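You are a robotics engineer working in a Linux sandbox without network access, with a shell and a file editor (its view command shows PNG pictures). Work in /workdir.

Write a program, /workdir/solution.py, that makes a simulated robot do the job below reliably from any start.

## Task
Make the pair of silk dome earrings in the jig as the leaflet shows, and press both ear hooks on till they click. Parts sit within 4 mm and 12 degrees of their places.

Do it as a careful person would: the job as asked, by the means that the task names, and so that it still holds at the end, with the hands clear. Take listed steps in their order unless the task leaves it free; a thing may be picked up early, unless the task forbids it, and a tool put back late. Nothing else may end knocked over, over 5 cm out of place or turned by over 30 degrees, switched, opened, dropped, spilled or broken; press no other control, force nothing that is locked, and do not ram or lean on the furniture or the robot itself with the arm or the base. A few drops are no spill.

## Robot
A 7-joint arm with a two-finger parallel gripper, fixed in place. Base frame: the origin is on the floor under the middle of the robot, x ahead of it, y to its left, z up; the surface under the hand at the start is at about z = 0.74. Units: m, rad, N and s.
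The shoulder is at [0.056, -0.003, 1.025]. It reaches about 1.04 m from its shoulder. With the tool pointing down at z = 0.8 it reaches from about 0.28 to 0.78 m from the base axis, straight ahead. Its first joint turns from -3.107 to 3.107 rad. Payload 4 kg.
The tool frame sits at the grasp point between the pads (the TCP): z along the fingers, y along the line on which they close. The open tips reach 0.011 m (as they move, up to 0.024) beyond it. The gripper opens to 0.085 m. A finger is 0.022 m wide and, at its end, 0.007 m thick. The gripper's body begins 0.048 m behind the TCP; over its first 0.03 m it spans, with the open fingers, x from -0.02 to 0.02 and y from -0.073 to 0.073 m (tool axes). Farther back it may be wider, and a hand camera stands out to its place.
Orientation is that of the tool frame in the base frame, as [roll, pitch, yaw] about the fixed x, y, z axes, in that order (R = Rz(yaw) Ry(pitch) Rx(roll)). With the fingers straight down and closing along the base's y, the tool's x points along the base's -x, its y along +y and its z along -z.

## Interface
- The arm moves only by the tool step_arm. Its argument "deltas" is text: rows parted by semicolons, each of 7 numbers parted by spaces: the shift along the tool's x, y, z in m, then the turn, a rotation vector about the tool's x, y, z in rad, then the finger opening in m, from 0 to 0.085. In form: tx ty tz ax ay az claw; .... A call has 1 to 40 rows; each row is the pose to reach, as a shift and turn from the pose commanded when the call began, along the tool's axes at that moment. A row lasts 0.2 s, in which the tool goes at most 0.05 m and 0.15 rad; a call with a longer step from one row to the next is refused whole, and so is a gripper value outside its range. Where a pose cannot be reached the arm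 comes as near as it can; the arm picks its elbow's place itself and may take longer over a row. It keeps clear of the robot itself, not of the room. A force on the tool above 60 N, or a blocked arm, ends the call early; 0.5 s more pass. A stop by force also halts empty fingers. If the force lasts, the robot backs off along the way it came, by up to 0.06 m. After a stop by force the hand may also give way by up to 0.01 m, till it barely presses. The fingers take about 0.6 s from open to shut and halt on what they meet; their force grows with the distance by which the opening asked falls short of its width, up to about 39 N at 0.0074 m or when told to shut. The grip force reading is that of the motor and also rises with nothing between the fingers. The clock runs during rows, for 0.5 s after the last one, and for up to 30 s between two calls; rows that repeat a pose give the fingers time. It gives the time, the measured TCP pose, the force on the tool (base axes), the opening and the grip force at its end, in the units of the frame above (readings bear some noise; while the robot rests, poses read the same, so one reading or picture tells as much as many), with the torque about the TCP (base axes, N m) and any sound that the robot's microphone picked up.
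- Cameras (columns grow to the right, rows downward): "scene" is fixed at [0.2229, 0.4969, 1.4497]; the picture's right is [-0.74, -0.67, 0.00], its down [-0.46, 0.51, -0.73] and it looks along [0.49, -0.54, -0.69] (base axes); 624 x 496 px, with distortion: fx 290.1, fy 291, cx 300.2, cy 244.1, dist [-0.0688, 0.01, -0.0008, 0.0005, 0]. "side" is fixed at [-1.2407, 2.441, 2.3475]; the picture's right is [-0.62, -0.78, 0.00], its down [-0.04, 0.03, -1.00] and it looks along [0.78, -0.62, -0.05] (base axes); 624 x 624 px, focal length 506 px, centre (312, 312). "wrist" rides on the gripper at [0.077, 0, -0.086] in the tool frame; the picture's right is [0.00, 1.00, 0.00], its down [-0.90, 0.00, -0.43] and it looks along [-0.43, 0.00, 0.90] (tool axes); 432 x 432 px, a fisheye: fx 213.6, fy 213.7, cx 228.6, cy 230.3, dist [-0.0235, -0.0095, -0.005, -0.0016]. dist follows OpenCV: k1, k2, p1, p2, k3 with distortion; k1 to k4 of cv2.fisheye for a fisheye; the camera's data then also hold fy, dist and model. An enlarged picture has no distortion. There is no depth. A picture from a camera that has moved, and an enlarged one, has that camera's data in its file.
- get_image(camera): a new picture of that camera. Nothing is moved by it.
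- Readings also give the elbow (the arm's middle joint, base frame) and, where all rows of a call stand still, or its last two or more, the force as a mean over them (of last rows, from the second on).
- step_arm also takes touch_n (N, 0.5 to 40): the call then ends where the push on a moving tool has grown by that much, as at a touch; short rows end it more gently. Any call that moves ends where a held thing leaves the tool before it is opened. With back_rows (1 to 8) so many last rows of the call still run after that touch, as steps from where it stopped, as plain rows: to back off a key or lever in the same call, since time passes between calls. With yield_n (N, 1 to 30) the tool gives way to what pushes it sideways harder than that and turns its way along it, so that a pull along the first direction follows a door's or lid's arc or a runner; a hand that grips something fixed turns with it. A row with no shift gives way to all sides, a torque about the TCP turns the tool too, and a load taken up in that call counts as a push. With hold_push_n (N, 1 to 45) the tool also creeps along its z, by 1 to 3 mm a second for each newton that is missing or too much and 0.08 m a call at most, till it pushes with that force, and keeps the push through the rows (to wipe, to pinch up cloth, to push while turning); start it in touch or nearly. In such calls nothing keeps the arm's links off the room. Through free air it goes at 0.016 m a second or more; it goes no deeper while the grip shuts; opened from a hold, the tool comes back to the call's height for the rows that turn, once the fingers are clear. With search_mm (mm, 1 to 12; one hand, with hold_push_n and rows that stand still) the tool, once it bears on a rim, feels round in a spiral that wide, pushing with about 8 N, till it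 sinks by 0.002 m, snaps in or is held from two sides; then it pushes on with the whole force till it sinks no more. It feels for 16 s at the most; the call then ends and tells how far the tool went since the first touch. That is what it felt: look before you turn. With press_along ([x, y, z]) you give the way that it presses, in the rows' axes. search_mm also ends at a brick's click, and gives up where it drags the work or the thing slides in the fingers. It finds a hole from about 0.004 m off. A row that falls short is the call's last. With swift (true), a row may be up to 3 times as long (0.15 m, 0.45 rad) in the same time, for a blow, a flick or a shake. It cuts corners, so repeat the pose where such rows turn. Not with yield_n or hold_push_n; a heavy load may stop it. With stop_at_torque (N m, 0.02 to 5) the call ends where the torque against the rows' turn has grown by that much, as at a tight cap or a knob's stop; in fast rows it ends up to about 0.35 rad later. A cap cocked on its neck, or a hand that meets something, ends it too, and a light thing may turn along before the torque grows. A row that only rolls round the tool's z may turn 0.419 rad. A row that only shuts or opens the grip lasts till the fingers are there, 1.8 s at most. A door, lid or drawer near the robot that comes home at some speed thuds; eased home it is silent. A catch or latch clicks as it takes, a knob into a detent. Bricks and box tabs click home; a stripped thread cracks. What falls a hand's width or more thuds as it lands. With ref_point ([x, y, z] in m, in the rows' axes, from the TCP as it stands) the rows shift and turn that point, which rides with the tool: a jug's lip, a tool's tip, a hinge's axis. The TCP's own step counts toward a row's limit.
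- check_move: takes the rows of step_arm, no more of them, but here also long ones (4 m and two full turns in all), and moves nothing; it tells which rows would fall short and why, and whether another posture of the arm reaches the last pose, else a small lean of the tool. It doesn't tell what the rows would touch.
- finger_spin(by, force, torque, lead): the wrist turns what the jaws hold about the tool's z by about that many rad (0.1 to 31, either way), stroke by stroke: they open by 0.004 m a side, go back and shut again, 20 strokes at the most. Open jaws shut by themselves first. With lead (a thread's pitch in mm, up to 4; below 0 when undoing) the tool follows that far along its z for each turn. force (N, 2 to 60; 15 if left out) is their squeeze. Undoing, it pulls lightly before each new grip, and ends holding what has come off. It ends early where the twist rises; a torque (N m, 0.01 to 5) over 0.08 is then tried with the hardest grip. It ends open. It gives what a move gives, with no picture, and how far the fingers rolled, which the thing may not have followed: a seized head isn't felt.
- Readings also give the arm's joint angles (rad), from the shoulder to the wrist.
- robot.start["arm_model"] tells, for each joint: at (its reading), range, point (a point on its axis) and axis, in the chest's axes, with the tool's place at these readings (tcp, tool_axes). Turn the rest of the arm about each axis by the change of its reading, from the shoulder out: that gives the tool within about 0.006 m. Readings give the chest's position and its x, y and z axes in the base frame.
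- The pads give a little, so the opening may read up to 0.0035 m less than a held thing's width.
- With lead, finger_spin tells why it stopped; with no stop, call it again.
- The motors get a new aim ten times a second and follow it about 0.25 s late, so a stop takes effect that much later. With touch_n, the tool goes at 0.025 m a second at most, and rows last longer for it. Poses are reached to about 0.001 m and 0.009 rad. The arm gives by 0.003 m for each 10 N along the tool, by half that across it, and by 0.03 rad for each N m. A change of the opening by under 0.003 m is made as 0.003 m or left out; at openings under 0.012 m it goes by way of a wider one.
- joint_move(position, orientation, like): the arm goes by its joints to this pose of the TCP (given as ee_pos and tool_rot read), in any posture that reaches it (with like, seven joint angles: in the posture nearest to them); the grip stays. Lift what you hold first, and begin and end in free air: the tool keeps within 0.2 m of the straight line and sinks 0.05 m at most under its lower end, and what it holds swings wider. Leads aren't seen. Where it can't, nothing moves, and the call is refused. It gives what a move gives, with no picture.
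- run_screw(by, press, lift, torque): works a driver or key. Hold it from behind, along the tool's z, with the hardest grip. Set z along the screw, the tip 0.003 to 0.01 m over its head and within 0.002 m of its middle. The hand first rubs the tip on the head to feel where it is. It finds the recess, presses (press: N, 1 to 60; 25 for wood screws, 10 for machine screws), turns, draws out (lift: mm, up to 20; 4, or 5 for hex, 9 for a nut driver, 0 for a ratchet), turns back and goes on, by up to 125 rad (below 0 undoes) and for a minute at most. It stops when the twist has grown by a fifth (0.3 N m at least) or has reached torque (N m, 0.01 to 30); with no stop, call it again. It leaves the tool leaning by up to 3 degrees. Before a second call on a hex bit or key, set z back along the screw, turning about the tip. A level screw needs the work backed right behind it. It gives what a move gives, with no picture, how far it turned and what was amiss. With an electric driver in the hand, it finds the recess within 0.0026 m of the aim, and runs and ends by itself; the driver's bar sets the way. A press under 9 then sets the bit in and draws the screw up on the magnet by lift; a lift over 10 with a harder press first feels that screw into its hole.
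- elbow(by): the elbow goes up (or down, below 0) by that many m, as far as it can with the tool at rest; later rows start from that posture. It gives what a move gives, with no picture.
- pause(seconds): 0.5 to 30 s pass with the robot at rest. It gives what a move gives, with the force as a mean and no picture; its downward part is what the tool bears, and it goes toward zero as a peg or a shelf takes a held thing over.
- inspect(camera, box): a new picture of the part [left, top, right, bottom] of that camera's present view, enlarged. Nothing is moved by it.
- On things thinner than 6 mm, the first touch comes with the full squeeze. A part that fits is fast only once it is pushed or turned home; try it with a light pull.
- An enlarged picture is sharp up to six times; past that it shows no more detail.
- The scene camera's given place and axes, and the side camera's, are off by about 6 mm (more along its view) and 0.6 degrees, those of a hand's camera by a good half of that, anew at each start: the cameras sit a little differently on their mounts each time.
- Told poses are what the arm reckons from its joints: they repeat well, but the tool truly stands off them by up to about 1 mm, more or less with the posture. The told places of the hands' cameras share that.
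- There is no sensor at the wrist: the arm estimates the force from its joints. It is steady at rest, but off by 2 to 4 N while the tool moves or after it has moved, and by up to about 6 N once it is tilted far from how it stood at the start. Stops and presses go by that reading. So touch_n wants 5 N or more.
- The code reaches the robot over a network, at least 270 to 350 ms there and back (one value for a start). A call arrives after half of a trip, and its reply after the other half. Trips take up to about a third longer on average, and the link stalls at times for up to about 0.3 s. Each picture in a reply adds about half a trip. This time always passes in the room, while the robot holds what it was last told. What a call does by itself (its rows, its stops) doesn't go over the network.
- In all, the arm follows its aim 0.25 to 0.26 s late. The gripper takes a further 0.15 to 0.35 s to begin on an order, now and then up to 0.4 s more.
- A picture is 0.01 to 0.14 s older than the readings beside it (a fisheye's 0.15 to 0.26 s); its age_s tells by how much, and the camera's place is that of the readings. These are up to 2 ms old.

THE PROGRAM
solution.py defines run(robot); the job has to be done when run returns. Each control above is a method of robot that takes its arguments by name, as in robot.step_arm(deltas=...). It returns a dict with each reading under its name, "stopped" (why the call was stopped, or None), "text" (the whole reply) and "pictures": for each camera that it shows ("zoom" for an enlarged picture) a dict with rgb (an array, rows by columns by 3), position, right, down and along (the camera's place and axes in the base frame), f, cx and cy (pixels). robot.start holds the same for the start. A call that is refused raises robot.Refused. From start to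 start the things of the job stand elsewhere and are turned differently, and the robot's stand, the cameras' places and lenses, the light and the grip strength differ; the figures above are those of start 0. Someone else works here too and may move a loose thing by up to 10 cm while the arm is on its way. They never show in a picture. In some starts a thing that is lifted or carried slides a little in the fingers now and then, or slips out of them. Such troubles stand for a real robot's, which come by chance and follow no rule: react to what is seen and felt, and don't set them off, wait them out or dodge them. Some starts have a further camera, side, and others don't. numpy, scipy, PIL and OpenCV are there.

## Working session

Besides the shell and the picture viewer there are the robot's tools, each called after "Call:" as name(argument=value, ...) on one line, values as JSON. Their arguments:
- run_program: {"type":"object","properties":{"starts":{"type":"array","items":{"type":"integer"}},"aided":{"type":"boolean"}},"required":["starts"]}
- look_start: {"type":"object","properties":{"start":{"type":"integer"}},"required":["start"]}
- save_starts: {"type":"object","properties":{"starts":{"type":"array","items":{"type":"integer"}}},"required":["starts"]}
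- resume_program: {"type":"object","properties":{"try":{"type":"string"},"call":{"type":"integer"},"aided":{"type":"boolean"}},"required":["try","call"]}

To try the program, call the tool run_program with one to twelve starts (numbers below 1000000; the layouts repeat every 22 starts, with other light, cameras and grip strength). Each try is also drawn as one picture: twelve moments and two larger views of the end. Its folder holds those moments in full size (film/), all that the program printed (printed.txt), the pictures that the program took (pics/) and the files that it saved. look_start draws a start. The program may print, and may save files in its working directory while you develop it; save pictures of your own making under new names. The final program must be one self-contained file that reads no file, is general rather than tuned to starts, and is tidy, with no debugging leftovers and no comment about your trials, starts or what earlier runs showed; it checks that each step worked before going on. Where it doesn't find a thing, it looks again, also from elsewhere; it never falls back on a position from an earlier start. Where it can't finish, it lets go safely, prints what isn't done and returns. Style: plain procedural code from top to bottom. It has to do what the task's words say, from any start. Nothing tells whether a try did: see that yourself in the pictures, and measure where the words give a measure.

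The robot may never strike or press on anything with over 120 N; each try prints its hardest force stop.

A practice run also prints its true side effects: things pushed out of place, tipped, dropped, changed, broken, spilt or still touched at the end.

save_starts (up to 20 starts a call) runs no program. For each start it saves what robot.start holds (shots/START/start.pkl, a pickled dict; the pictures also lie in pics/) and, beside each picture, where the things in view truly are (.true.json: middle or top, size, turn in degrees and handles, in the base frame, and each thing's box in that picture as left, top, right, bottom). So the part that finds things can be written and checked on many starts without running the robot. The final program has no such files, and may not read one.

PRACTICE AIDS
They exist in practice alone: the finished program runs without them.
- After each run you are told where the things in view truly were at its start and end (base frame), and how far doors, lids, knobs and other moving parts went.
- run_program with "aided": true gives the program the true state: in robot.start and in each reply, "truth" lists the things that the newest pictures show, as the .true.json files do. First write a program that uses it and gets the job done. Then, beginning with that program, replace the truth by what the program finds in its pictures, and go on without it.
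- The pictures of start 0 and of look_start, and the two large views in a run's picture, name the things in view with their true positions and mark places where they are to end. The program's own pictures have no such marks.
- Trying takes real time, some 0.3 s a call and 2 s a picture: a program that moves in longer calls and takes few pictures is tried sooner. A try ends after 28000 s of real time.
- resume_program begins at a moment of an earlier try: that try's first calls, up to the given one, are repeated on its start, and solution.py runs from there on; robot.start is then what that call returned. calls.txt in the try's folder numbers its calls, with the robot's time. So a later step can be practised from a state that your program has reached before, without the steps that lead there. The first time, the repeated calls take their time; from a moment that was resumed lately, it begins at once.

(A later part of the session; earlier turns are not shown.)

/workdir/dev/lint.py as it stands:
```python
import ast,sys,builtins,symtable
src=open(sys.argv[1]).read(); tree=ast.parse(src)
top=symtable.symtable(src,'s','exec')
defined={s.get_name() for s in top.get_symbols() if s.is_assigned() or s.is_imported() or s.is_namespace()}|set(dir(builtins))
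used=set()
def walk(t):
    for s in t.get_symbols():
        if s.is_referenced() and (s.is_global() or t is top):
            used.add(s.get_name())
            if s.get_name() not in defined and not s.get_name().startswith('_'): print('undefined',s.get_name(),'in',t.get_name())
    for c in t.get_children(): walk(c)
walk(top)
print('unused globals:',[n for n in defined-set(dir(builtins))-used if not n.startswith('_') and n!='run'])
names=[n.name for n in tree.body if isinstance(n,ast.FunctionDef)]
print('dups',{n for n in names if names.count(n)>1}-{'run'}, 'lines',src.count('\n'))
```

```bash
cd /workdir; ls; ls dev dev/src; wc -l dev/src/*.py; awk 'length>120 {print FILENAME":"FNR": "length}' dev/src/*.py; cat dev/build.sh; cat dev/wrap.py
```

```text
dev
pics
runs
shots
solution.py
start0
dev:
_built.py
base0.py
base1.py
build.sh
calib_all.py
collect.py
ed.py
lg.sh
lint.py
load.py
mont.py
mount.pkl
pic.py
profile.py
replay.py
src
t_plan.py
t_rec.py
views.py
vis0.py
wrap.py
x_drop.py
x_lever.py
x_short.py

dev/src:
10_head.py
15_parts.py
20_arm.py
30_camera.py
40_vision.py
50_table.py
60_find.py
70_handle.py
80_build.py
   76 dev/src/10_head.py
  112 dev/src/15_parts.py
  223 dev/src/20_arm.py
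  110 dev/src/30_camera.py
  264 dev/src/40_vision.py
  223 dev/src/50_table.py
  142 dev/src/60_find.py
  325 dev/src/70_handle.py
  352 dev/src/80_build.py
 1827 total
dev/src/15_parts.py:61: 121
dev/src/15_parts.py:63: 124
dev/src/40_vision.py:106: 130
dev/src/40_vision.py:170: 122
dev/src/40_vision.py:259: 121
dev/src/40_vision.py:261: 126
dev/src/50_table.py:7: 124
dev/src/50_table.py:60: 121
dev/src/50_table.py:69: 121
dev/src/50_table.py:199: 121
#!/bin/bash
cd /workdir
if [ "$1" = final ]; then cat dev/src/*.py > solution.py; else cat dev/src/*.py dev/wrap.py $1 > solution.py; fi
python dev/lint.py solution.py


# ======== development wrapper (never part of the final file) ========
import pickle as _pk, traceback as _tb, time as _time, functools as _ft
_D = SimpleNamespace(depth=0, n=0, t=0.0, truth={}, replies=[], log=None, setbacks=[])
def _log(*a):
    if _D.log: print(f"[{_D.n:4d} {_D.t:6.1f}] " + "  " * _D.depth + " ".join(str(x) for x in a), file=_D.log, flush=True)
def _mm(v): return "(" + ",".join(f"{1000*x:.1f}" for x in v) + ")"
_NAMES = dict(jig="jig", pin="pin", dome="dome", spacer="spacer", bead="bead", hook="hook")
def _vs_truth(part):
    ts = [t for t in _D.truth.values() if part.kind in t["name"]]
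    if not ts: return ""
    c = placed(KINDS[part.kind].height / 2 * UP + (np.array([0.0015, 0, 0]) if part.kind == "hook" else 0), part)
    t = min(ts, key=lambda t: np.linalg.norm(c - t["centre"]))
    return f" err{_mm(c - t['centre'])} Ttilt{t['tilt']} Tyaw{t['yaw']}"
def _fmt(x):
    if isinstance(x, SimpleNamespace):
        d = vars(x)
        if "hole" in d: return f"st{x.hole}[{len(x.parts)}]"
        if "back" in d:
            return (f"grasp p{_mm(x.p)} lean{np.degrees(angle_between(x.R[:,2],-UP)):.0f} side{np.degrees(lean_and_side(x.R)[1]):.0f} "
                    f"held{_mm(x.held.c)} slant{np.degrees(np.arctan2(x.held.R[0,2],-x.held.R[2,2])):.0f} cost{x.cost:.2f}")
        if "short" in d: return f"plan side{np.degrees(lean_and_side(x.R)[1]):.0f} lean{np.degrees(angle_between(x.R[:,2],-UP)):.0f} short{1000*x.short:.0f}"
        if d.get("kind"):
            return (f"{x.kind}{_mm(x.c)} tilt{np.degrees(angle_between(x.R[:,2],UP)):.1f} ax{np.degrees(heading(x.R[:,2])):.0f} x{np.degrees(heading(x.R[:,0])):.0f}"
                    + (f" m{x.match:.2f}" if "match" in d else "") + _vs_truth(x))
        if "colour" in d: return f"{x.colour}{_mm(x.c)}"
        if "rgb" in d: return "view"
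        return "ns"
    if isinstance(x, np.ndarray): return _mm(x) if x.shape == (3,) else "M"
    if isinstance(x, (list, tuple)): return f"[{len(x)}]"
    if isinstance(x, float): return f"{x:.4f}"
    if callable(x): return "fn"
    return str(x)
def _heldtxt():
    h = S.held
    if h is None: return "none"
    return f"{_mm(h.c)} slant{np.degrees(np.arctan2(h.R[0,2],-h.R[2,2])):.1f} m{getattr(h,'match',0):.2f} w{1000*S.width:.1f} room {_fmt(in_room(h))}"
_EXTRA = dict(look_in_hand=lambda a: _heldtxt(), take_hold=lambda a: _heldtxt(), measure_grip=lambda a: _heldtxt(),
              locate_jig=lambda a: _fmt(S.jig), survey=lambda a: " ".join(_fmt(t) if not t.kind else t.kind + _mm(t.c) for t in S.loose),
              calibrate=lambda a: f"{np.round(1000*S.mount_error,1)} table {S.table_z:.4f}",
              get_bearings=lambda a: f"board {_mm(S.board.c)} leaflet {_mm(S.leaflet.c) if S.leaflet else None}",
              measure_pin=lambda a: _fmt(a[0].parts[0]), look_at=lambda a: f"table {S.table_z:.4f} clutter {len(S.clutter)}",
              review=lambda a: _fmt(a[0].parts[-1]) + f" rise {1000*rise_of(a[0]):.1f}" if a[0].parts else "empty")
def _traced(name, quiet=False):
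    f = globals().get(name)
    if f is None: return
    @_ft.wraps(f)
    def g(*a, **k):
        head = name + "(" + ", ".join(_fmt(x) for x in a) + ")"
        if not quiet: _log(head)
        _D.depth += 1; t0 = _time.process_time()
        try:
            r = f(*a, **k)
        except Exception as e:
            _D.depth -= 1
            if not getattr(e, "logged", 0):
                e.logged = 1; _log(f"!! {name}: {type(e).__name__} {e}"); _D.setbacks.append(f"{_D.n}:{e}")
            raise
        _D.depth -= 1
        cpu = _time.process_time() - t0
        try: more = _EXTRA[name](a) if name in _EXTRA else ""
        except Exception as e: more = f"<{e}>"
        if quiet or r is not None or more:
            _log(("" if quiet else "=> ") + (head if quiet else name), "->", _fmt(r), more, f"cpu{cpu:.1f}" if cpu > 1 else "")
        return r
    globals()[name] = g
for _n in ("get_bearings survey find calibrate locate_jig ready_jig take_hold let_go set_down lay_out fetch sight_seat put_on review press_home back_off "
           "nudge work_loose").split(): _traced(_n)
for _n in "look_at plan_grasp look_in_hand measure_pin seen_on_pin solve_mount find_hole measure_grip push_down".split(): _traced(_n, True)
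class _Cap(BaseException): pass
_MAXCALLS, _MAXSET = 900, 5
class _Tap:
    def __init__(self, robot): self.robot = robot; self.start = robot.start; self.Refused = robot.Refused; self.see(robot.start)
    def see(self, r):
        _D.t = r.get("time", _D.t)
        if r.get("truth"): _D.truth = {i: t for i, t in enumerate(r["truth"])}
        _D.replies.append({k: ({c: {a: b for a, b in p.items() if a != "rgb"} for c, p in v.items()} if k == "pictures" else v) for k, v in r.items()})
    def __getattr__(self, n):
        f = getattr(self.robot, n)
        def g(**k):
            if _D.n >= _MAXCALLS or len(_D.setbacks) > _MAXSET: raise _Cap()
            try: r = f(**k)
            except self.Refused as e:
                _D.replies.append({"refused": str(e)}); _log("REFUSED", n, e); raise
            _D.n += 1; self.see(r)
            odd = [l for l in r["text"].splitlines() if l.split(":")[0] not in ("time", "ee_pos", "tool_rot", "force", "moment", "grip_width", "grip_force", "joint angles", "elbow", "chest position", "chest axes")]
            if n not in ("inspect", "get_image") and (r["stopped"] or len(k) > 1 and n == "step_arm" or any("sound" in l or "hear" in l for l in odd)):
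                _log("*", n, {a: b for a, b in k.items() if a != "deltas"}, _mm(r["ee_pos"]), "F", r["force"], f"w{1000*r['grip_width']:.1f}", "|".join(odd)[:300])
            return r
        return g
_run = run
def run(robot):
    _D.log = _D.log or open("log.txt", "w")
    try:
        _run(_Tap(robot))
    except _Cap:
        print("CAPPED")
    except Exception:
        print(_tb.format_exc()[-900:]); _log(_tb.format_exc())
    finally:
        _pk.dump(_D.replies, open("replies.pkl", "wb"))
        print(f"t={_D.t:.0f} calls={_D.n} cpu={_time.process_time():.0f}", [len(s.parts) for s in S.stations], "; ".join(_D.setbacks)[:600])
```

```bash
cd /workdir; cat dev/src/0*.py dev/src/1*.py dev/src/2*.py
```

```text
"""Makes the pair of silk dome earrings: pins, domes, spacers, beads and ear hooks, in that order.

Everything is found with the wrist camera. Parts are located by fitting their outlines to pairs of
enlarged pictures, grasps and paths are checked against a simple model of hand and table, and every
step is looked at before the next one begins.
"""
from types import SimpleNamespace

import cv2
import numpy as np
from scipy import ndimage
from scipy.optimize import least_squares
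from scipy.spatial.transform import Rotation

MM = 0.001
UP = np.array([0.0, 0.0, 1.0])

S = SimpleNamespace()  # what is known of the robot and the table; filled in by run()


class Setback(Exception):
    """A step did not work out and has to be tried again."""


# ---------------------------------------------------------------- geometry

def unit(v):
    return np.asarray(v, float) / max(np.linalg.norm(v), 1e-12)


def turn(vector):
    return Rotation.from_rotvec(vector).as_matrix()


def turn_vector(R):
    return Rotation.from_matrix(R).as_rotvec()


def about_z(angle):
    c, s = np.cos(angle), np.sin(angle)
    return np.array([[c, -s, 0], [s, c, 0], [0, 0, 1]])


def about_y(angle):
    c, s = np.cos(angle), np.sin(angle)
    return np.array([[c, 0, s], [0, 1, 0], [-s, 0, c]])


def wrap(angle):
    return (angle + np.pi) % (2 * np.pi) - np.pi


def heading(v):
    return np.arctan2(v[1], v[0])


def angle_between(a, b):
    return np.arctan2(np.linalg.norm(np.cross(a, b)), np.dot(a, b))


def shortest_turn(a, b):
    """Rotation vector that takes direction a to direction b."""
    axis = np.cross(a, b)
    if np.linalg.norm(axis) < 1e-9:
        axis = np.cross(a, [0.6, 0.8, 0.1])
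    return unit(axis) * angle_between(a, b)


def flat_distance(a, b):
    return np.hypot(a[0] - b[0], a[1] - b[1])


def hand(side, tilt=0.0, roll=0.0):
    """Tool orientation with the camera towards heading `side`; a positive tilt lifts the camera."""
    return about_z(side) @ about_y(-tilt) @ turn([roll, 0, 0]) @ np.diag([1.0, -1.0, -1.0])


# ---------------------------------------------------------------- the things
# A part's frame has its origin in the middle of the foot and z along the pin. Profiles are in mm.

def rings(*profile):
    """Points on a body of revolution, from (height, radius) pairs."""
    angles = np.linspace(0, 2 * np.pi, 32, endpoint=False)
    return MM * np.array([(r * np.cos(a), r * np.sin(a), h) for h, r in profile for a in angles])


def balls(points, radius):
    """Spheres (x, y, z, radius) round the points."""
    return np.c_[points, np.full(len(points), radius * MM)]


def on_axis(*heights):
    return MM * np.outer(heights, UP)


def block(half_x, half_y, *heights):
    return MM * np.array([(x, y, z) for x in (-half_x, half_x) for y in (-half_y, half_y) for z in heights])


def shaft(bottom):
    return rings((bottom, 1.15), (61.5, 1.15), (64, 0.1))


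BOARD_HALF = np.array([0.12, 0.26])
BOARD_THICKNESS = 11 * MM
LEAFLET_LEAN = np.radians(27)
JIG_HALF = MM * np.array([75, 32, 11.5])
HOLES = MM * np.array([(-40, 0, 23), (40, 0, 23)])
HOLE_DEPTH = 11 * MM
HOOK_WIRE = MM * np.array([(0, 0, h) for h in (16, 17.5, 19, 20.5, 22)]
                          + [(4.6 - 4.6 * np.cos(a), 0, 23.6 + 4.6 * np.sin(a)) for a in np.linspace(0, np.pi, 7)]
                          + [(9.2, 0, h) for h in (22, 20.5, 19, 17.5)])
DOME_ARC = np.linspace(0.08, 1.5, 9)
DOME_RIM = rings((0, 17.6))  # shows only from below
DOME_ASLANT = np.radians(151)  # a tilt at which a fallen dome lies still
DOME_CAP = 18.5 * MM  # the height at which a pin meets the hole in the dome's top


def grip(height, width, depth, squeeze):
    """Where a thing is held, its width there, how far the tips reach past that, and the opening to ask for."""
    return SimpleNamespace(height=height * MM, width=width * MM, depth=depth * MM, squeeze=squeeze * MM)


# For each kind: its height, the height of its thickest piece, its seat above the pin's foot, its grip,
# its outlines by colour, its gold wire if it has one, and spheres that fill it.
KINDS = {
    "jig": SimpleNamespace(
        colour="light", height=23 * MM, middle=11.5 * MM, seat=None, grip=grip(7, 64, 5, 0), wire=None,
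        outlines=[("light", [block(70, 27.2, 23)]), ("light", [block(70, 27.2, 13.5, 23)]),
                  ("dark", [block(74.8, 31.5, 1, 13.5)]), ("dark", [rings((0, 4.3)) + hole for hole in HOLES])],
        spheres=balls(np.vstack([block(x, y, 6, 17) for x in (14, 41, 69) for y in (9, 26)]), 6)),
    "pin": SimpleNamespace(
        colour="gold", height=64 * MM, middle=24 * MM, seat=0.0, grip=grip(26, 8.2, 7, 0), wire=None,
        outlines=[("gold", [rings((16.5, 3), (29.7, 4)), shaft(29.7)])],
        spheres=np.vstack([balls(on_axis(4.4, 11, 19, 26), 4.4), balls(on_axis(34, 41, 48, 55, 62.5), 1.5)])),
    "dome": SimpleNamespace(
        colour="teal", height=20.3 * MM, middle=9 * MM, seat=13 * MM, grip=grip(5, 36, 3.6, 29), wire=rings((18.1, 8.6)),
        outlines=[("teal", [rings(*zip(3 + 17.3 * np.sin(DOME_ARC), 17.75 * np.cos(DOME_ARC)))])],
        spheres=np.vstack([balls(on_axis(10.2), 10.2), balls(rings((11, 6.5))[2::4], 7.3), balls(rings((6, 12))[::4], 6)])),
    "spacer": SimpleNamespace(
        colour="gold", height=8 * MM, middle=4 * MM, seat=33 * MM, grip=grip(4, 13.7, 2.7, 6), wire=None,
        outlines=[("studded", [rings((0, 5.3), (3, 6.4), (5.5, 6.4), (8, 6.1))])],
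        spheres=balls(rings((4, 3))[::4], 4)),
    "bead": SimpleNamespace(
        colour="blue", height=14 * MM, middle=7 * MM, seat=41 * MM, grip=grip(7, 16.5, 5.5, 11), wire=None,
        outlines=[("blue", [rings((0, 5), (1.2, 7), (3.5, 8), (7, 8.4), (10.5, 8), (12.8, 7), (14, 5))])],
        spheres=balls(rings((7, 1.4))[::4], 7)),
    "hook": SimpleNamespace(
        colour="gold", height=29 * MM, middle=6.5 * MM, seat=55 * MM, grip=grip(7.2, 13, 5, 0), wire=HOOK_WIRE,
        outlines=[("gold", [rings((0, 4.9), (1.5, 6.25), (10.6, 6.25), (13.5, 3))])],
        spheres=np.vstack([balls(on_axis(6.3), 6.3), balls(HOOK_WIRE[1::2], 0.6)])),
}
ORDER = ("pin", "dome", "spacer", "bead", "hook")
REVERSIBLE = ("spacer", "bead")
HOOK_FLAT = np.pi / 8  # the hook's barrel has eight flats, the first at this angle from its wire
FINGER_GAP = 9 * MM
RELEASE_GAP = 15 * MM


def pose(kind, c, R):
    return SimpleNamespace(kind=kind, c=c, R=R)


def placed(points, part):
    return points @ part.R.T + part.c


def with_axis(axis):
    """A frame whose z is the axis and whose y is level."""
    return about_z(heading(axis)) @ about_y(angle_between(axis, UP))


def reversed_part(part):
    return pose(part.kind, placed(KINDS[part.kind].height * UP, part), part.R @ about_y(np.pi))


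def moved(part, change, pivot):
    """The part shifted by change[:3] and turned by change[3:] about the point of its axis at height `pivot`."""
    R = turn(change[3:]) @ part.R
    return pose(part.kind, part.c + change[:3] + pivot * (part.R[:, 2] - R[:, 2]), R)


def in_tool(part, p, R):
    return pose(part.kind, R.T @ (part.c - p), R.T @ part.R)


def in_room(held):
    return pose(held.kind, S.p + S.R @ held.c, S.R @ held.R)

# ---------------------------------------------------------------- the arm and what it must not touch

def measure_arm(start):
    """Shoulder and link lengths, from the arm model."""
    model = start["arm_model"]
    points = np.array(model["point"])
    S.shoulder = np.array(start["chest position"]) + [points[0, 0], points[0, 1], points[1, 2]]
    S.upper_arm = np.linalg.norm(points[3] - points[1])
    S.forearm = np.linalg.norm(points[5] - points[3])
    S.hand_length = np.linalg.norm(np.array(model["tcp"]) - points[5])


def wrist_reach(p, R):
    return p - S.hand_length * R[:, 2] - S.shoulder


def joints_for(p, R):
    """Joint angles of the elbow-up posture that comes nearest to a tool pose."""
    w, a, b = wrist_reach(p, R), S.upper_arm, S.forearm
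    elbow = np.arccos(np.clip((w @ w - a * a - b * b) / (2 * a * b), -1, 1))
    lift = np.arctan2(np.hypot(w[0], w[1]), w[2]) - np.arctan2(b * np.sin(elbow), a + b * np.cos(elbow))
    M = (about_z(heading(w)) @ about_y(lift + elbow)).T @ R @ about_z(np.pi)
    return np.array([heading(w), lift, 0.0, elbow, -np.arctan2(M[1, 2], M[0, 2]),
                     np.arccos(np.clip(M[2, 2], -1, 1)), -np.arctan2(M[2, 1], -M[2, 0])])


def pose_for(q):
    """The tool pose at these joint angles."""
    upper, fore = about_z(q[0]) @ about_y(q[1]), about_z(q[0]) @ about_y(q[1] + q[3])
    R = fore @ about_z(-q[4]) @ about_y(q[5]) @ about_z(np.pi - q[6])
    return S.shoulder + S.upper_arm * upper[:, 2] + S.forearm * fore[:, 2] + S.hand_length * R[:, 2], R


def reachable(p, R, slack=0.0):
    """Whether the pose is well inside the arm's range; slack from 0 to 1 gives up the reserve."""
    q = joints_for(p, R)
    reach = np.linalg.norm(wrist_reach(p, R))
    return (0.29 - 0.02 * slack < reach < S.upper_arm + S.forearm - 0.022 + 0.012 * slack
            and abs(q[4]) < 1.7 + 0.5 * slack and 0.3 - 0.15 * slack < q[5] < 1.92 + 0.08 * slack
            and abs(q[6]) < 2.9 + 0.15 * slack)


def tip_reach(opening):
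    """How far the finger tips lie beyond the TCP; they swing on an arc."""
    return np.sqrt(0.0571 ** 2 - (opening / 2 - 0.0049) ** 2) - 0.0330


def grid(xs, ys, zs, radius):
    return [(x, y, z, radius) for x in xs for y in ys for z in zs]


def hand_spheres(opening):
    """The hand as spheres (x, y, z, radius) in the tool frame."""
    tip, half, spheres = tip_reach(opening), opening / 2, []
    for s in (1, -1):
        pad = s * (half + np.array([0, 0.0035, 0.007]))
        spheres += grid(np.linspace(-0.011, 0.011, 7), pad, [tip], 0)
        spheres += grid([-0.011, 0, 0.011], pad[::2], tip - np.array([0.004, 0.008, 0.014, 0.022]), 0)
        spheres += grid([-0.007, 0.007], [s * (half + 0.009)], tip - np.array([0.014, 0.024]), 0.006)
        spheres += grid([0], [s * (half + 0.014)], [tip - 0.04], 0.016)
        spheres += grid([0], [s * (0.04 + 0.3 * half)], [-0.045, -0.07], 0.02)
    spheres += grid([0], [0], [-0.09, -0.12], 0.043) + grid([0], [0], [-0.16, -0.21, -0.26, -0.31], 0.05)
    spheres += grid([0.082], [0], [-0.097], 0.022) + grid([0.058], [-0.028, 0, 0.028], [-0.16], 0.026)
    spheres += grid([-0.047], [-0.015, 0.015], [-0.095, -0.115], 0.017)
    return np.array(spheres)


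def solid(centre, half=(0, 0, 0), R=np.eye(3), radius=0.0):
    """An obstacle: a box with rounded edges."""
    return np.r_[centre, half, R.ravel(), radius]


def distances(points, solids):
    """Distance of every point from every solid."""
    solids = np.asarray(solids)
    axes = solids[:, 6:15].reshape(-1, 3, 3)
    q = np.abs((points[None] - solids[:, None, :3]) @ axes) - solids[:, None, 3:6]
    return np.linalg.norm(np.maximum(q, 0), axis=2) + np.minimum(q.max(axis=2), 0) - solids[:, 15:]


def clearance(p, R, spheres, solids):
    return (distances(spheres[:, :3] @ R.T + p, solids) - spheres[:, 3]).min()


def placed_spheres(part):
    spheres = KINDS[part.kind].spheres
    return np.c_[placed(spheres[:, :3], part), spheres[:, 3]]


def moving_spheres():
    """The hand together with what it holds."""
    return np.vstack([hand_spheres(S.width)] + ([placed_spheres(S.held)] if S.held else []))


# ---------------------------------------------------------------- moving

def note(reply):
    S.p = np.array(reply["ee_pos"], float)
    S.R = Rotation.from_euler("xyz", reply["tool_rot"]).as_matrix()
    S.width, S.force = reply["grip_width"], np.array(reply.get("mean force", reply["force"]), float)
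    S.clicks += any(row.startswith("heard") and ("snap" in row or "click" in row) for row in reply["text"].split("\n"))
    return reply


def lean_and_side(R):
    lean = shortest_turn(-UP, R[:, 2])
    return lean, heading(turn(-lean) @ R[:, 0])


def wrist_swing(p0, R0, p1, R1):
    """The turn about the vertical between two poses that keeps the last joint inside its range."""
    q = joints_for(p1, R1) - joints_for(p0, R0)
    return q[0] + q[6] + wrap(lean_and_side(R1)[1] - lean_and_side(R0)[1] - q[0] - q[6])


def line(p0, R0, p1, R1, step):
    """Poses on the straight way to a goal, at most `step` apart."""
    (lean0, side0), (lean1, _) = lean_and_side(R0), lean_and_side(R1)
    swing = wrist_swing(p0, R0, p1, R1)
    count = max(np.linalg.norm(p1 - p0) / step, (abs(swing) + np.linalg.norm(lean1 - lean0)) / 0.14, 1)
    return [(p0 + f * (p1 - p0), turn(lean0 + f * (lean1 - lean0)) @ hand(side0 + f * swing))
            for f in np.linspace(0, 1, int(np.ceil(count)) + 1)[1:]]


def curve(p0, R0, p1, R1, step):
    """Poses on the way to a goal on which all joints turn evenly."""
    def poses(count):
        return [pose_for(q) for q in np.linspace(joints_for(p0, R0), joints_for(p1, R1), count + 1)]

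    rough = poses(20)
    longest = max(max(np.linalg.norm(b[0] - a[0]) / step, np.linalg.norm(turn_vector(a[1].T @ b[1])) / 0.135)
                  for a, b in zip(rough, rough[1:]))
    return poses(int(20 * longest) + 1)[1:-1] + [(p1, R1)]


def follow(poses, **options):
    """Moves through the poses, one to a row, and returns the last reply."""
    p0, R0 = S.p, S.R
    for first in range(0, len(poses), 40):
        batch = poses[first:first + 40]
        rows = [np.r_[R0.T @ (p - p0), turn_vector(R0.T @ R), S.opening] for p, R in batch]
        text = "; ".join(" ".join(f"{v:.5f}" for v in row) for row in rows)
        reply = note(S.robot.step_arm(deltas=text, **options))
        p0, R0 = batch[-1]
        if reply["stopped"] or np.linalg.norm(S.p - p0) > 0.015:
            break
    return reply


def glide(p=None, R=None, step=0.04, rest=0, **options):
    """Moves straight to a pose and rests there for some rows."""
    poses = line(S.p, S.R, S.p if p is None else p, S.R if R is None else R, step)
    return follow(poses + poses[-1:] * rest, **options)


def set_fingers(opening):
    S.opening = float(np.clip(opening, 0, 0.085))
    for _ in range(3):
        if not glide(rest=2)["stopped"]:
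            break


def swing_to(p, R):
    """Goes to a pose in free air by the joints, into the elbow-up posture."""
    note(S.robot.joint_move(position=p.tolist(), orientation=Rotation.from_matrix(R).as_euler("xyz").tolist(),
                            like=joints_for(p, R).tolist()))


def within_reach(p, R):
    """The point, drawn towards the robot or pushed away from it until the arm reaches it."""
    for _ in range(40):
        w = wrist_reach(p, R)
        if 0.31 < np.linalg.norm(w) < S.upper_arm + S.forearm - 0.025:
            break
        p = p + 0.005 * unit([w[0], w[1], 0]) * (1 if np.linalg.norm(w) < 0.5 else -1)
    return p


def routes(p0, R0, p1, R1):
    """Ways to a pose as lists of legs (shape, position, orientation), the most direct first."""
    yield [(line, p1, R1)]
    for z in max(p0[2], p1[2]) + np.array([0, 0.02, 0.045, 0.08, 0.13]):
        rise, over = within_reach(np.r_[p0[:2], z], R0), within_reach(np.r_[p1[:2], z], R1)
        for shape in (line, curve):
            yield [(line, rise, R0), (shape, over, R1), (line, p1, R1)]


def trace(route, step):
    """The poses along a route, with a short rest at each corner."""
    poses = [(S.p, S.R)]
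    for shape, p, R in route:
        if np.linalg.norm(p - poses[-1][0]) > 1e-6 or not np.allclose(R, poses[-1][1]):
            poses += poses[-1:] * 2 * (len(poses) > 1) + shape(*poses[-1], p, R, step)
    return poses[1:] or poses


def free_route(p, R):
    """The most direct route on which the arm stays in its range and the hand keeps its distance, or None."""
    spheres, solids = moving_spheres(), obstacles()
    ends = [(end, clearance(*end, spheres, solids) - 0.002) for end in ((S.p, S.R), (p, R))]
    cramped = not reachable(S.p, S.R, 1)

    def free(q, Q):
        away = [np.linalg.norm(q - end[0]) + 0.05 * np.linalg.norm(Q - end[1]) for end, _ in ends]
        margin = min(0.012, *(room + 0.3 * max(d - 0.05, 0) for (_, room), d in zip(ends, away)))
        return (reachable(q, Q, 1) or cramped and away[0] < 0.12) and clearance(q, Q, spheres, solids) > margin

    return next((route for route in routes(S.p, S.R, p, R) if all(free(*at) for at in trace(route, 0.008))), None)


def travel(p, R, rest=0):
    """Goes to a pose by a free route."""
    for _ in range(3):
        route = free_route(p, R)
        if route is None:
            raise Setback("there is no free way")
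        poses = trace(route, 0.03 if S.held else 0.045)
        reply = follow(poses + poses[-1:] * rest)
        if not check_hold(reply):
            break
    if np.linalg.norm(S.p - p) > 0.008 or np.linalg.norm(S.R - R) > 0.1:
        raise Setback("the arm did not arrive")cat: 'dev/src/0*.py': No such file or directory
```

```bash
cd /workdir; cat dev/src/30*.py dev/src/40*.py
```

```text
# ---------------------------------------------------------------- taking pictures

def camera_axes(picture):
    axes = np.column_stack([picture["right"], picture["down"], picture["along"]])
    return Rotation.from_matrix(axes).as_matrix()


def measure_camera(start):
    """The wrist camera's lens and its told place on the hand."""
    picture = start["pictures"]["wrist"]
    S.lens = picture
    S.mount_p = S.R.T @ (np.array(picture["position"]) - S.p)
    S.mount_R = S.R.T @ camera_axes(picture)
    S.mount_error = np.zeros(6)


def camera_pose(view, error=None):
    """Place and axes of the camera for a view, corrected for the error of its mount."""
    error = S.mount_error if error is None else error
    axes = view.R @ S.mount_R
    return view.p + view.R @ S.mount_p + axes @ error[:3], axes @ turn(error[3:])


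def project(view, points, error=None):
    position, axes = camera_pose(view, error)
    q = (np.atleast_2d(points) - position) @ axes
    lens = view.lens
    if lens.get("model") != "fisheye":
        return q[:, :2] / q[:, 2:] * lens["f"] + [lens["cx"], lens["cy"]]
    radius = np.maximum(np.hypot(q[:, 0], q[:, 1]), 1e-9)
    angle = np.arctan2(radius, q[:, 2])
    bent = angle * np.polyval(list(lens["dist"])[::-1] + [1], angle ** 2)
    return q[:, :2] * (bent / radius)[:, None] * [lens["f"], lens["fy"]] + [lens["cx"], lens["cy"]]


def ray(view, pixel):
    """Origin and direction of the line of sight through a pixel of an enlarged view."""
    position, axes = camera_pose(view)
    lens = view.lens
    return position, unit(axes @ [pixel[0] - lens["cx"], pixel[1] - lens["cy"], lens["f"]])


def pixels_per_metre(view, point):
    position, axes = camera_pose(view)
    return view.lens["f"] / ((point - position) @ axes[:, 2])


def as_view(picture):
    """A picture with the tool pose it was taken from, which is also the newest known pose."""
    S.R = camera_axes(picture) @ S.mount_R.T
    S.p = np.array(picture["position"]) - S.R @ S.mount_p
    return SimpleNamespace(lens=picture, rgb=picture["rgb"].astype(np.float32), p=S.p, R=S.R,
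                           width=S.width, maps={})


def wide_view():
    if S.width < 0.08:
        set_fingers(0.085)
    return as_view(S.robot.get_image(camera="wrist")["pictures"]["wrist"])


def close_view(target, radius):
    """An enlarged picture of what lies within `radius` of a point."""
    here = SimpleNamespace(lens=S.lens, p=S.p, R=S.R)
    half = np.clip(1.05 * S.lens["f"] * radius / np.linalg.norm(target - camera_pose(here)[0]), 36, 130)
    size = np.array(S.lens["rgb"].shape[1::-1])
    centre = np.clip(project(here, target)[0], half, size - half)
    box = [int(v) for v in np.r_[centre - half, centre + half]]
    return as_view(S.robot.inspect(camera="wrist", box=box)["pictures"]["zoom"])


def viewpoints(target, R, distance, slant):
    """Two free tool positions from which the target is seen past the fingers, or None."""
    spheres, solids, found = moving_spheres(), obstacles(), []
    for side in (slant, -slant):
        sight = R @ unit([-0.9 * slant, side, 1])
        for d in np.arange(distance, distance + 0.11, 0.012):
            p = target - d * sight - R @ S.mount_p
            if reachable(p, R) and clearance(p, R, spheres, solids) > 0.016:
                found.append(p)
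                break
        else:
            return None
    return sorted(found, key=lambda p: np.linalg.norm(p - S.p))


def effort(p, R):
    """How much the hand has to turn to get to a pose."""
    return abs(wrist_swing(S.p, S.R, p, R)) + angle_between(S.R[:, 2], R[:, 2])


def handy_orientations(target, side):
    """Orientations to look from, the nearest to an upright hand at a heading first."""
    options = [(abs(offset) + 5 * tilt, hand(side + offset, tilt))
               for offset in np.radians(np.arange(-180, 180, 30)) for tilt in (0, 0.3, 0.55)]
    return [R for cost, R in sorted(options, key=lambda o: o[0] + 0.6 * abs(joints_for(target, o[1])[6]))]


def stereo_views(target, radius, distance=0.17, slant=0.4, orientations=None, aside=0.0):
    """Two enlarged pictures of a point from different sides; `aside` turns the hand from its present heading."""
    for R in orientations or handy_orientations(target, lean_and_side(S.R)[1] + aside):
        places = viewpoints(target, R, distance, slant)
        if places:
            views = []
            for p in places:
                travel(p, R, rest=3)
                views.append(close_view(target, radius))
            return views
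    raise Setback("there is no place to look from")

# ---------------------------------------------------------------- colours and outlines

ANY_WAY = np.diag([0.02, 0.02, 0.02, 1, 1, 1])


def tints(rgb):
    """Red over green and green over blue, on a log scale, and both zero on the board's grey mat."""
    level = np.log(rgb + 8)
    return level[..., 0] - level[..., 1] - S.cast[0], level[..., 1] - level[..., 2] - S.cast[1]


def colour_maps(rgb):
    """For each colour of the job, a map that goes from 0 outside to 1 inside."""
    smooth = cv2.GaussianBlur(rgb, (0, 0), 0.8)
    red, green = tints(smooth)
    bright = smooth > np.maximum(0.95 * smooth.max(axis=(0, 1)), 190)
    red = np.where(bright[..., 0], np.maximum(red, 0.1), red)
    shaded = np.log((smooth[..., 1] + 1.5) / (smooth[..., 0] + 1.5)) * (smooth[..., 1] < 10)
    maps = {"gold": np.minimum((green - red) / 0.5, (red + 0.35) / 0.2),
            "teal": np.minimum(np.maximum(-red, shaded) / 0.7, (green + 0.55) / 0.2),
            "blue": -green / 0.7,
            "brown": red / 0.2}
    maps = {name: np.clip(values, 0, 1).astype(np.float32) for name, values in maps.items()}
    maps["light"] = np.log(smooth[..., 0] + 8) / 0.5
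    maps["dark"] = -maps["light"]
    # A burnt-out patch that is bordered by gold is a glint on gold.
    glints, count = ndimage.label(bright[..., 1])
    borders = (cv2.dilate(glints.astype(np.float32), disc(3)).astype(int) * (glints == 0)).ravel()
    beside = cv2.dilate(maps["gold"], disc(11)).ravel() > 0.5
    share = np.bincount(borders, beside, count + 1) / (np.bincount(borders, None, count + 1) + 4)
    share[0] = 0
    maps["gold"][cv2.dilate(share[glints], disc(3)) > 0.4] = 1
    return maps


def colour_map(view, colour):
    maps = view.maps
    if not maps:
        maps.update(colour_maps(view.rgb))
    if colour == "studded" and colour not in maps:  # gold, with the gaps that stones leave in it closed
        maps[colour] = cv2.morphologyEx(np.uint8(255 * maps["gold"]), cv2.MORPH_CLOSE, disc(61)) / np.float32(255)
    if colour == "wire" and colour not in maps:  # gold, or a thin streak of light
        streaks = cv2.morphologyEx(np.log(cv2.GaussianBlur(view.rgb, (0, 0), 0.8) + 40), cv2.MORPH_TOPHAT, disc(11))
        maps[colour] = np.maximum(maps["gold"], np.clip((streaks[..., 1:].max(axis=2) - 0.15) / 0.2, 0, 1))
    return maps[colour]


def sample(image, pixels):
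    pixels = pixels.astype(np.float32)
    return cv2.remap(image, pixels[..., 0], pixels[..., 1], cv2.INTER_LINEAR)


def disc(diameter):
    return cv2.getStructuringElement(cv2.MORPH_ELLIPSE, (int(diameter) // 2 * 2 + 1,) * 2)


def outline(view, pieces, part):
    """Points (in the part's frame) on the outline of convex pieces, and the outward normals in the picture."""
    hulls, points, normals, owner = [], [], [], []
    for index, piece in enumerate(pieces):
        pixels = project(view, placed(piece, part))
        loop = cv2.convexHull(pixels.astype(np.float32), returnPoints=False)[:, 0]
        loop = np.r_[loop, loop[0]]
        sides = np.diff(pixels[loop], axis=0)
        along = np.r_[0, np.cumsum(np.linalg.norm(sides, axis=1))]
        at = np.arange(0.5, along[-1], max(4.0, along[-1] / 120))
        tangents = sides[np.searchsorted(along, at) - 1]
        points.append(np.column_stack([np.interp(at, along, piece[loop, k]) for k in range(3)]))
        normals.append(tangents[:, ::-1] * [1, -1] / np.linalg.norm(tangents, axis=1)[:, None])
        owner.append(np.full(len(at), index))
        hulls.append(pixels[loop].astype(np.float32))
    points, normals, owner = np.vstack(points), np.vstack(normals), np.concatenate(owner)
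    free = [all(cv2.pointPolygonTest(hull, tuple(pixel), True) < -1 for k, hull in enumerate(hulls) if k != own)
            for pixel, own in zip(project(view, placed(points, part)), owner)]
    return points[free], normals[free]


def centre_line(view, wire, part):
    """The points of a wire and its normals in the picture."""
    tangents = np.gradient(project(view, placed(wire, part)), axis=0)
    return wire, tangents[:, ::-1] * [1, -1] / np.maximum(np.linalg.norm(tangents, axis=1), 1e-6)[:, None]


def seek(view, image, points, normals, part, reach, thin):
    """Looks along each normal for the nearest edge, or for the middle of a thin line."""
    pixels = project(view, placed(points, part))
    seen = np.all((pixels > 3) & (pixels < np.array(image.shape[::-1]) - 4), axis=1)
    points, normals, pixels = points[seen], normals[seen], pixels[seen]
    if not seen.any():
        return SimpleNamespace(view=view, points=points, normals=normals, pixels=pixels, shift=np.zeros(0), count=0)
    scale = pixels_per_metre(view, part.c)
    offsets = np.arange(-int(reach * scale) - 2, int(reach * scale) + 3, 1.0)

    def at(more):
        return sample(image, pixels[:, None] + (offsets + more)[:, None] * normals[:, None])

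    flank = 1.2 * MM * scale
    response = (at(-1) + at(0) + at(1)) / 3 - np.maximum(at(-flank), at(flank)) if thin else at(-1.5) - at(1.5)
    weighted = np.tanh(response) * np.exp(-(offsets / offsets[-1]) ** 2)
    best = np.argmax(weighted[:, 1:-1], axis=1) + 1
    before, peak, after = (response[np.arange(len(best)), best + k] for k in (-1, 0, 1))
    shift = offsets[best] + np.clip((after - before) / np.maximum(2 * (2 * peak - before - after), 1e-3), -1, 1)
    ok = peak > 0.2
    masked = thin & (np.maximum(at(-flank), at(flank))[:, len(offsets) // 2] > 0.6)
    return SimpleNamespace(view=view, points=points[ok], normals=normals[ok], count=np.sum(ok | ~masked), shift=shift[ok] / scale,
                           pixels=(pixels + shift[:, None] * normals)[ok])


def edges(views, shape, part, reach):
    """What the pictures show near the outline of a shape at the part's pose."""
    found = []
    for view in views:
        if part.kind == "dome" and (camera_pose(view)[0] - part.c) @ part.R[:, 2] < 0:
            found.append(seek(view, colour_map(view, "teal"), *outline(view, [DOME_RIM], part), part, reach, False))
            continue
        for colour, pieces in shape.outlines:
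            found.append(seek(view, colour_map(view, colour), *outline(view, pieces, part), part, reach, False))
        if shape.wire is not None:
            image = colour_map(view, "wire" if part.kind == "hook" else "gold")
            found.append(seek(view, image, *centre_line(view, shape.wire, part), part, reach, True))
    return found


def misses(found, part, error=None):
    """Distances, in pixels, between found edges and the outline at a pose."""
    return np.concatenate([np.sum((project(e.view, placed(e.points, part), error) - e.pixels) * e.normals, axis=1)
                           for e in found])


def fit(views, part, shape=None, reach=3 * MM, ways=ANY_WAY):
    """Fits a part's pose to pictures. Each row of `ways` is a shift and turn by which it may well be off.

    The result's `match` is the share of its outline that the pictures confirm.
    """
    shape = shape or KINDS[part.kind]
    amounts, ways = np.zeros(len(ways)), np.array(ways)
    for width in (reach, reach, max(reach / 2, MM), 1.2 * MM, 0.8 * MM):
        found = edges(views, shape, moved(part, amounts @ ways, shape.middle), width)
        if sum(len(e.points) for e in found) < 10:
            break
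        soft = max(1.0, 0.25 * width * pixels_per_metre(views[0], part.c))

        def residuals(x):
            off = misses(found, moved(part, x @ ways, shape.middle)) / soft
            return np.r_[soft * np.sign(off) * np.sqrt(np.log1p(off ** 2)), 3 * x]

        amounts = least_squares(residuals, amounts, x_scale=0.1, max_nfev=8).x
    result = moved(part, amounts @ ways, shape.middle)
    found = edges(views, shape, result, 0.8 * MM)
    result.match = sum(np.exp(-(e.shift / (0.5 * MM)) ** 2).sum() for e in found) / max(sum(e.count for e in found), 1)
    return result


def silhouette(view, part, grow):
    """The pixels that a part covers, with a border."""
    shape, mask = KINDS[part.kind], np.zeros(view.rgb.shape[:2], np.uint8)
    for piece in shape.outlines[0][1]:
        cv2.fillConvexPoly(mask, cv2.convexHull(project(view, placed(piece, part)).round().astype(np.int32)), 1)
    if shape.wire is not None:
        cv2.polylines(mask, [project(view, placed(shape.wire, part)).round().astype(np.int32)], False, 1, 3)
    return cv2.dilate(mask, disc(2 * grow * pixels_per_metre(view, part.c))) > 0


def explained(views, part):
    """The share of its colour, close round a part, that the part accounts for."""
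    shares = []
    for view in views:
        colour = colour_map(view, KINDS[part.kind].colour)
        shares.append(colour[silhouette(view, part, 0.6 * MM)].sum() / (colour[silhouette(view, part, 3 * MM)].sum() + 1))
    return np.mean(shares)


def filled(views, part):
    """The share of a part's silhouette that has its colour."""
    return np.mean([colour_map(view, KINDS[part.kind].colour)[silhouette(view, part, 0)].sum()
                    / (silhouette(view, part, 0).sum() + 1) for view in views])


def crossing(rays):
    """The point nearest to several lines of sight."""
    flats = [np.eye(3) - np.outer(d, d) for _, d in rays]
    return np.linalg.solve(sum(flats), sum(F @ origin for F, (origin, _) in zip(flats, rays)))


def core(view, colour, near):
    """The middle pixel of the thickest patch of a colour near a point, or None."""
    scale = pixels_per_metre(view, near)
    mask = cv2.morphologyEx(np.uint8(colour_map(view, colour) > 0.5), cv2.MORPH_CLOSE, disc(2.5 * MM * scale))
    depth = cv2.distanceTransform(np.uint8(ndimage.binary_fill_holes(mask)), cv2.DIST_L2, 5) / scale
    peaks = np.argwhere((depth == ndimage.maximum_filter(depth, int(14 * MM * scale))) & (depth > 2.2 * MM))[:, ::-1]
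    gaps = np.linalg.norm(peaks - project(view, near), axis=1)
    if not len(peaks) or gaps.min() > 0.05 * scale:
        return None
    column, row = peaks[np.argmin(gaps)]
    patches = ndimage.label(depth > 0.8 * depth[row, column])[0]
    return np.argwhere(patches == patches[row, column]).mean(axis=0)[::-1]


def wire_guesses(views, kind, middle):
    """Orientations of a pin or a hook at which its thin piece falls on something thin and gold."""
    marks = HOOK_WIRE if kind == "hook" else on_axis(*range(34, 64, 3))
    headings = np.linspace(0, 2 * np.pi, 36, endpoint=False)
    axes = [about_z(a) @ about_y(lean) for lean in np.radians(np.arange(0, 121, 8)) for a in headings]
    options = np.array([R @ about_z(a) for R in axes for a in headings[::2 if kind == "hook" else 36]])
    points = (middle + (marks - KINDS[kind].middle * UP) @ options.transpose(0, 2, 1)).reshape(-1, 3)
    score = 0
    for view in views:
        scale = pixels_per_metre(view, middle)
        thin = cv2.morphologyEx(colour_map(view, "wire"), cv2.MORPH_TOPHAT, disc(5 * MM * scale))
        thin = cv2.GaussianBlur(cv2.dilate(thin, disc(1.5 * MM * scale)), (0, 0), MM * scale)
        score = score + sample(thin, project(view, points).reshape(len(options), -1, 2)).mean(axis=1)
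    lying = np.abs(options[:, 2, 2]) < 0.15
    return options[np.r_[np.argsort(-score)[[0, 3, 12]], np.argmax(score * lying)]]


def fit_kind(views, kind, middle):
    """The best pose of a kind of part whose thickest piece is at a point."""
    def best(orientations, ways):
        tries = [fit(views, pose(kind, middle - KINDS[kind].middle * R[:, 2], R), ways=ways) for R in orientations]
        return max(tries, key=lambda part: part.match - 0.08 * (kind == "hook" and 0.2 < part.R[2, 2] < 0.95))

    if kind in ("pin", "hook"):
        return best(wire_guesses(views, kind, middle), ANY_WAY)
    headings = np.radians([0, 45, 90, 135])
    if kind == "dome":
        upright = best([np.eye(3)] + [about_z(2 * a) @ about_y(0.6) for a in headings], ANY_WAY)
        fallen = [fit(views, pose(kind, middle, about_z(2 * a) @ about_y(lean)), reach=5 * MM)
                  for a in headings for lean in (2.1, 2.6)]
        return max([upright] + fallen, key=lambda part: part.match - 0.1 * (part is not upright))
    # A round part most likely stands or lies flat; a leaning pose has to fit clearly better.
    standing = best([np.eye(3)], ANY_WAY[:3])
    lying = best([about_z(a) @ about_y(np.pi / 2) for a in headings], ANY_WAY[[0, 1, 2, 5]])
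    flat = standing if standing.match > lying.match - 0.02 else lying
    leaning = best([flat.R] + [about_z(2 * a) @ about_y(0.7) for a in headings], ANY_WAY)
    return leaning if leaning.match > flat.match + 0.1 else flat


def recognise(views, colour, near):
    """The part of a colour that two pictures show near a point, or None."""
    cores = [core(view, colour, near) for view in views]
    if any(pixel is None for pixel in cores):
        return None
    middle = crossing([ray(view, pixel) for view, pixel in zip(views, cores)])
    tries = [fit_kind(views, kind, middle) for kind in ORDER if KINDS[kind].colour == colour]
    return max(tries, key=lambda part: part.match * explained(views, part) ** 2
               - 0.04 * min(abs(height_above_ground(part)) / MM, 4))


def solve_mount(pairs, pins):
    """Finds the error of the camera's mount from pairs of pictures of one pin; returns the misfit left."""
    shape = KINDS["pin"]
    pin = pose("pin", np.mean([own.c for own in pins], axis=0), pins[0].R)
    pins = [pose("pin", own.c, turn(shortest_turn(pin.R[:, 2], own.R[:, 2])) @ pin.R) for own in pins]
    for _ in range(3):
        found = [e for views, own in zip(pairs, pins) for e in edges(views, shape, own, 1.5 * MM)]

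        def residuals(x):
            return np.r_[misses(found, moved(pin, x[:6], 0), x[6:]), x[3:6] @ pin.R[:, 2], x[6:9] / 0.002, x[9:] / 0.003]

        x = least_squares(residuals, np.r_[np.zeros(6), S.mount_error], loss="soft_l1", x_scale=([MM] * 3 + [0.01] * 3) * 2).x
        pin, S.mount_error = moved(pin, x[:6], 0), x[6:]
        pins = [pin] * len(pairs)
    return max(np.linalg.norm(placed(0.04 * UP, fit(views, pin)) - placed(0.04 * UP, pin)) for views in pairs)
```

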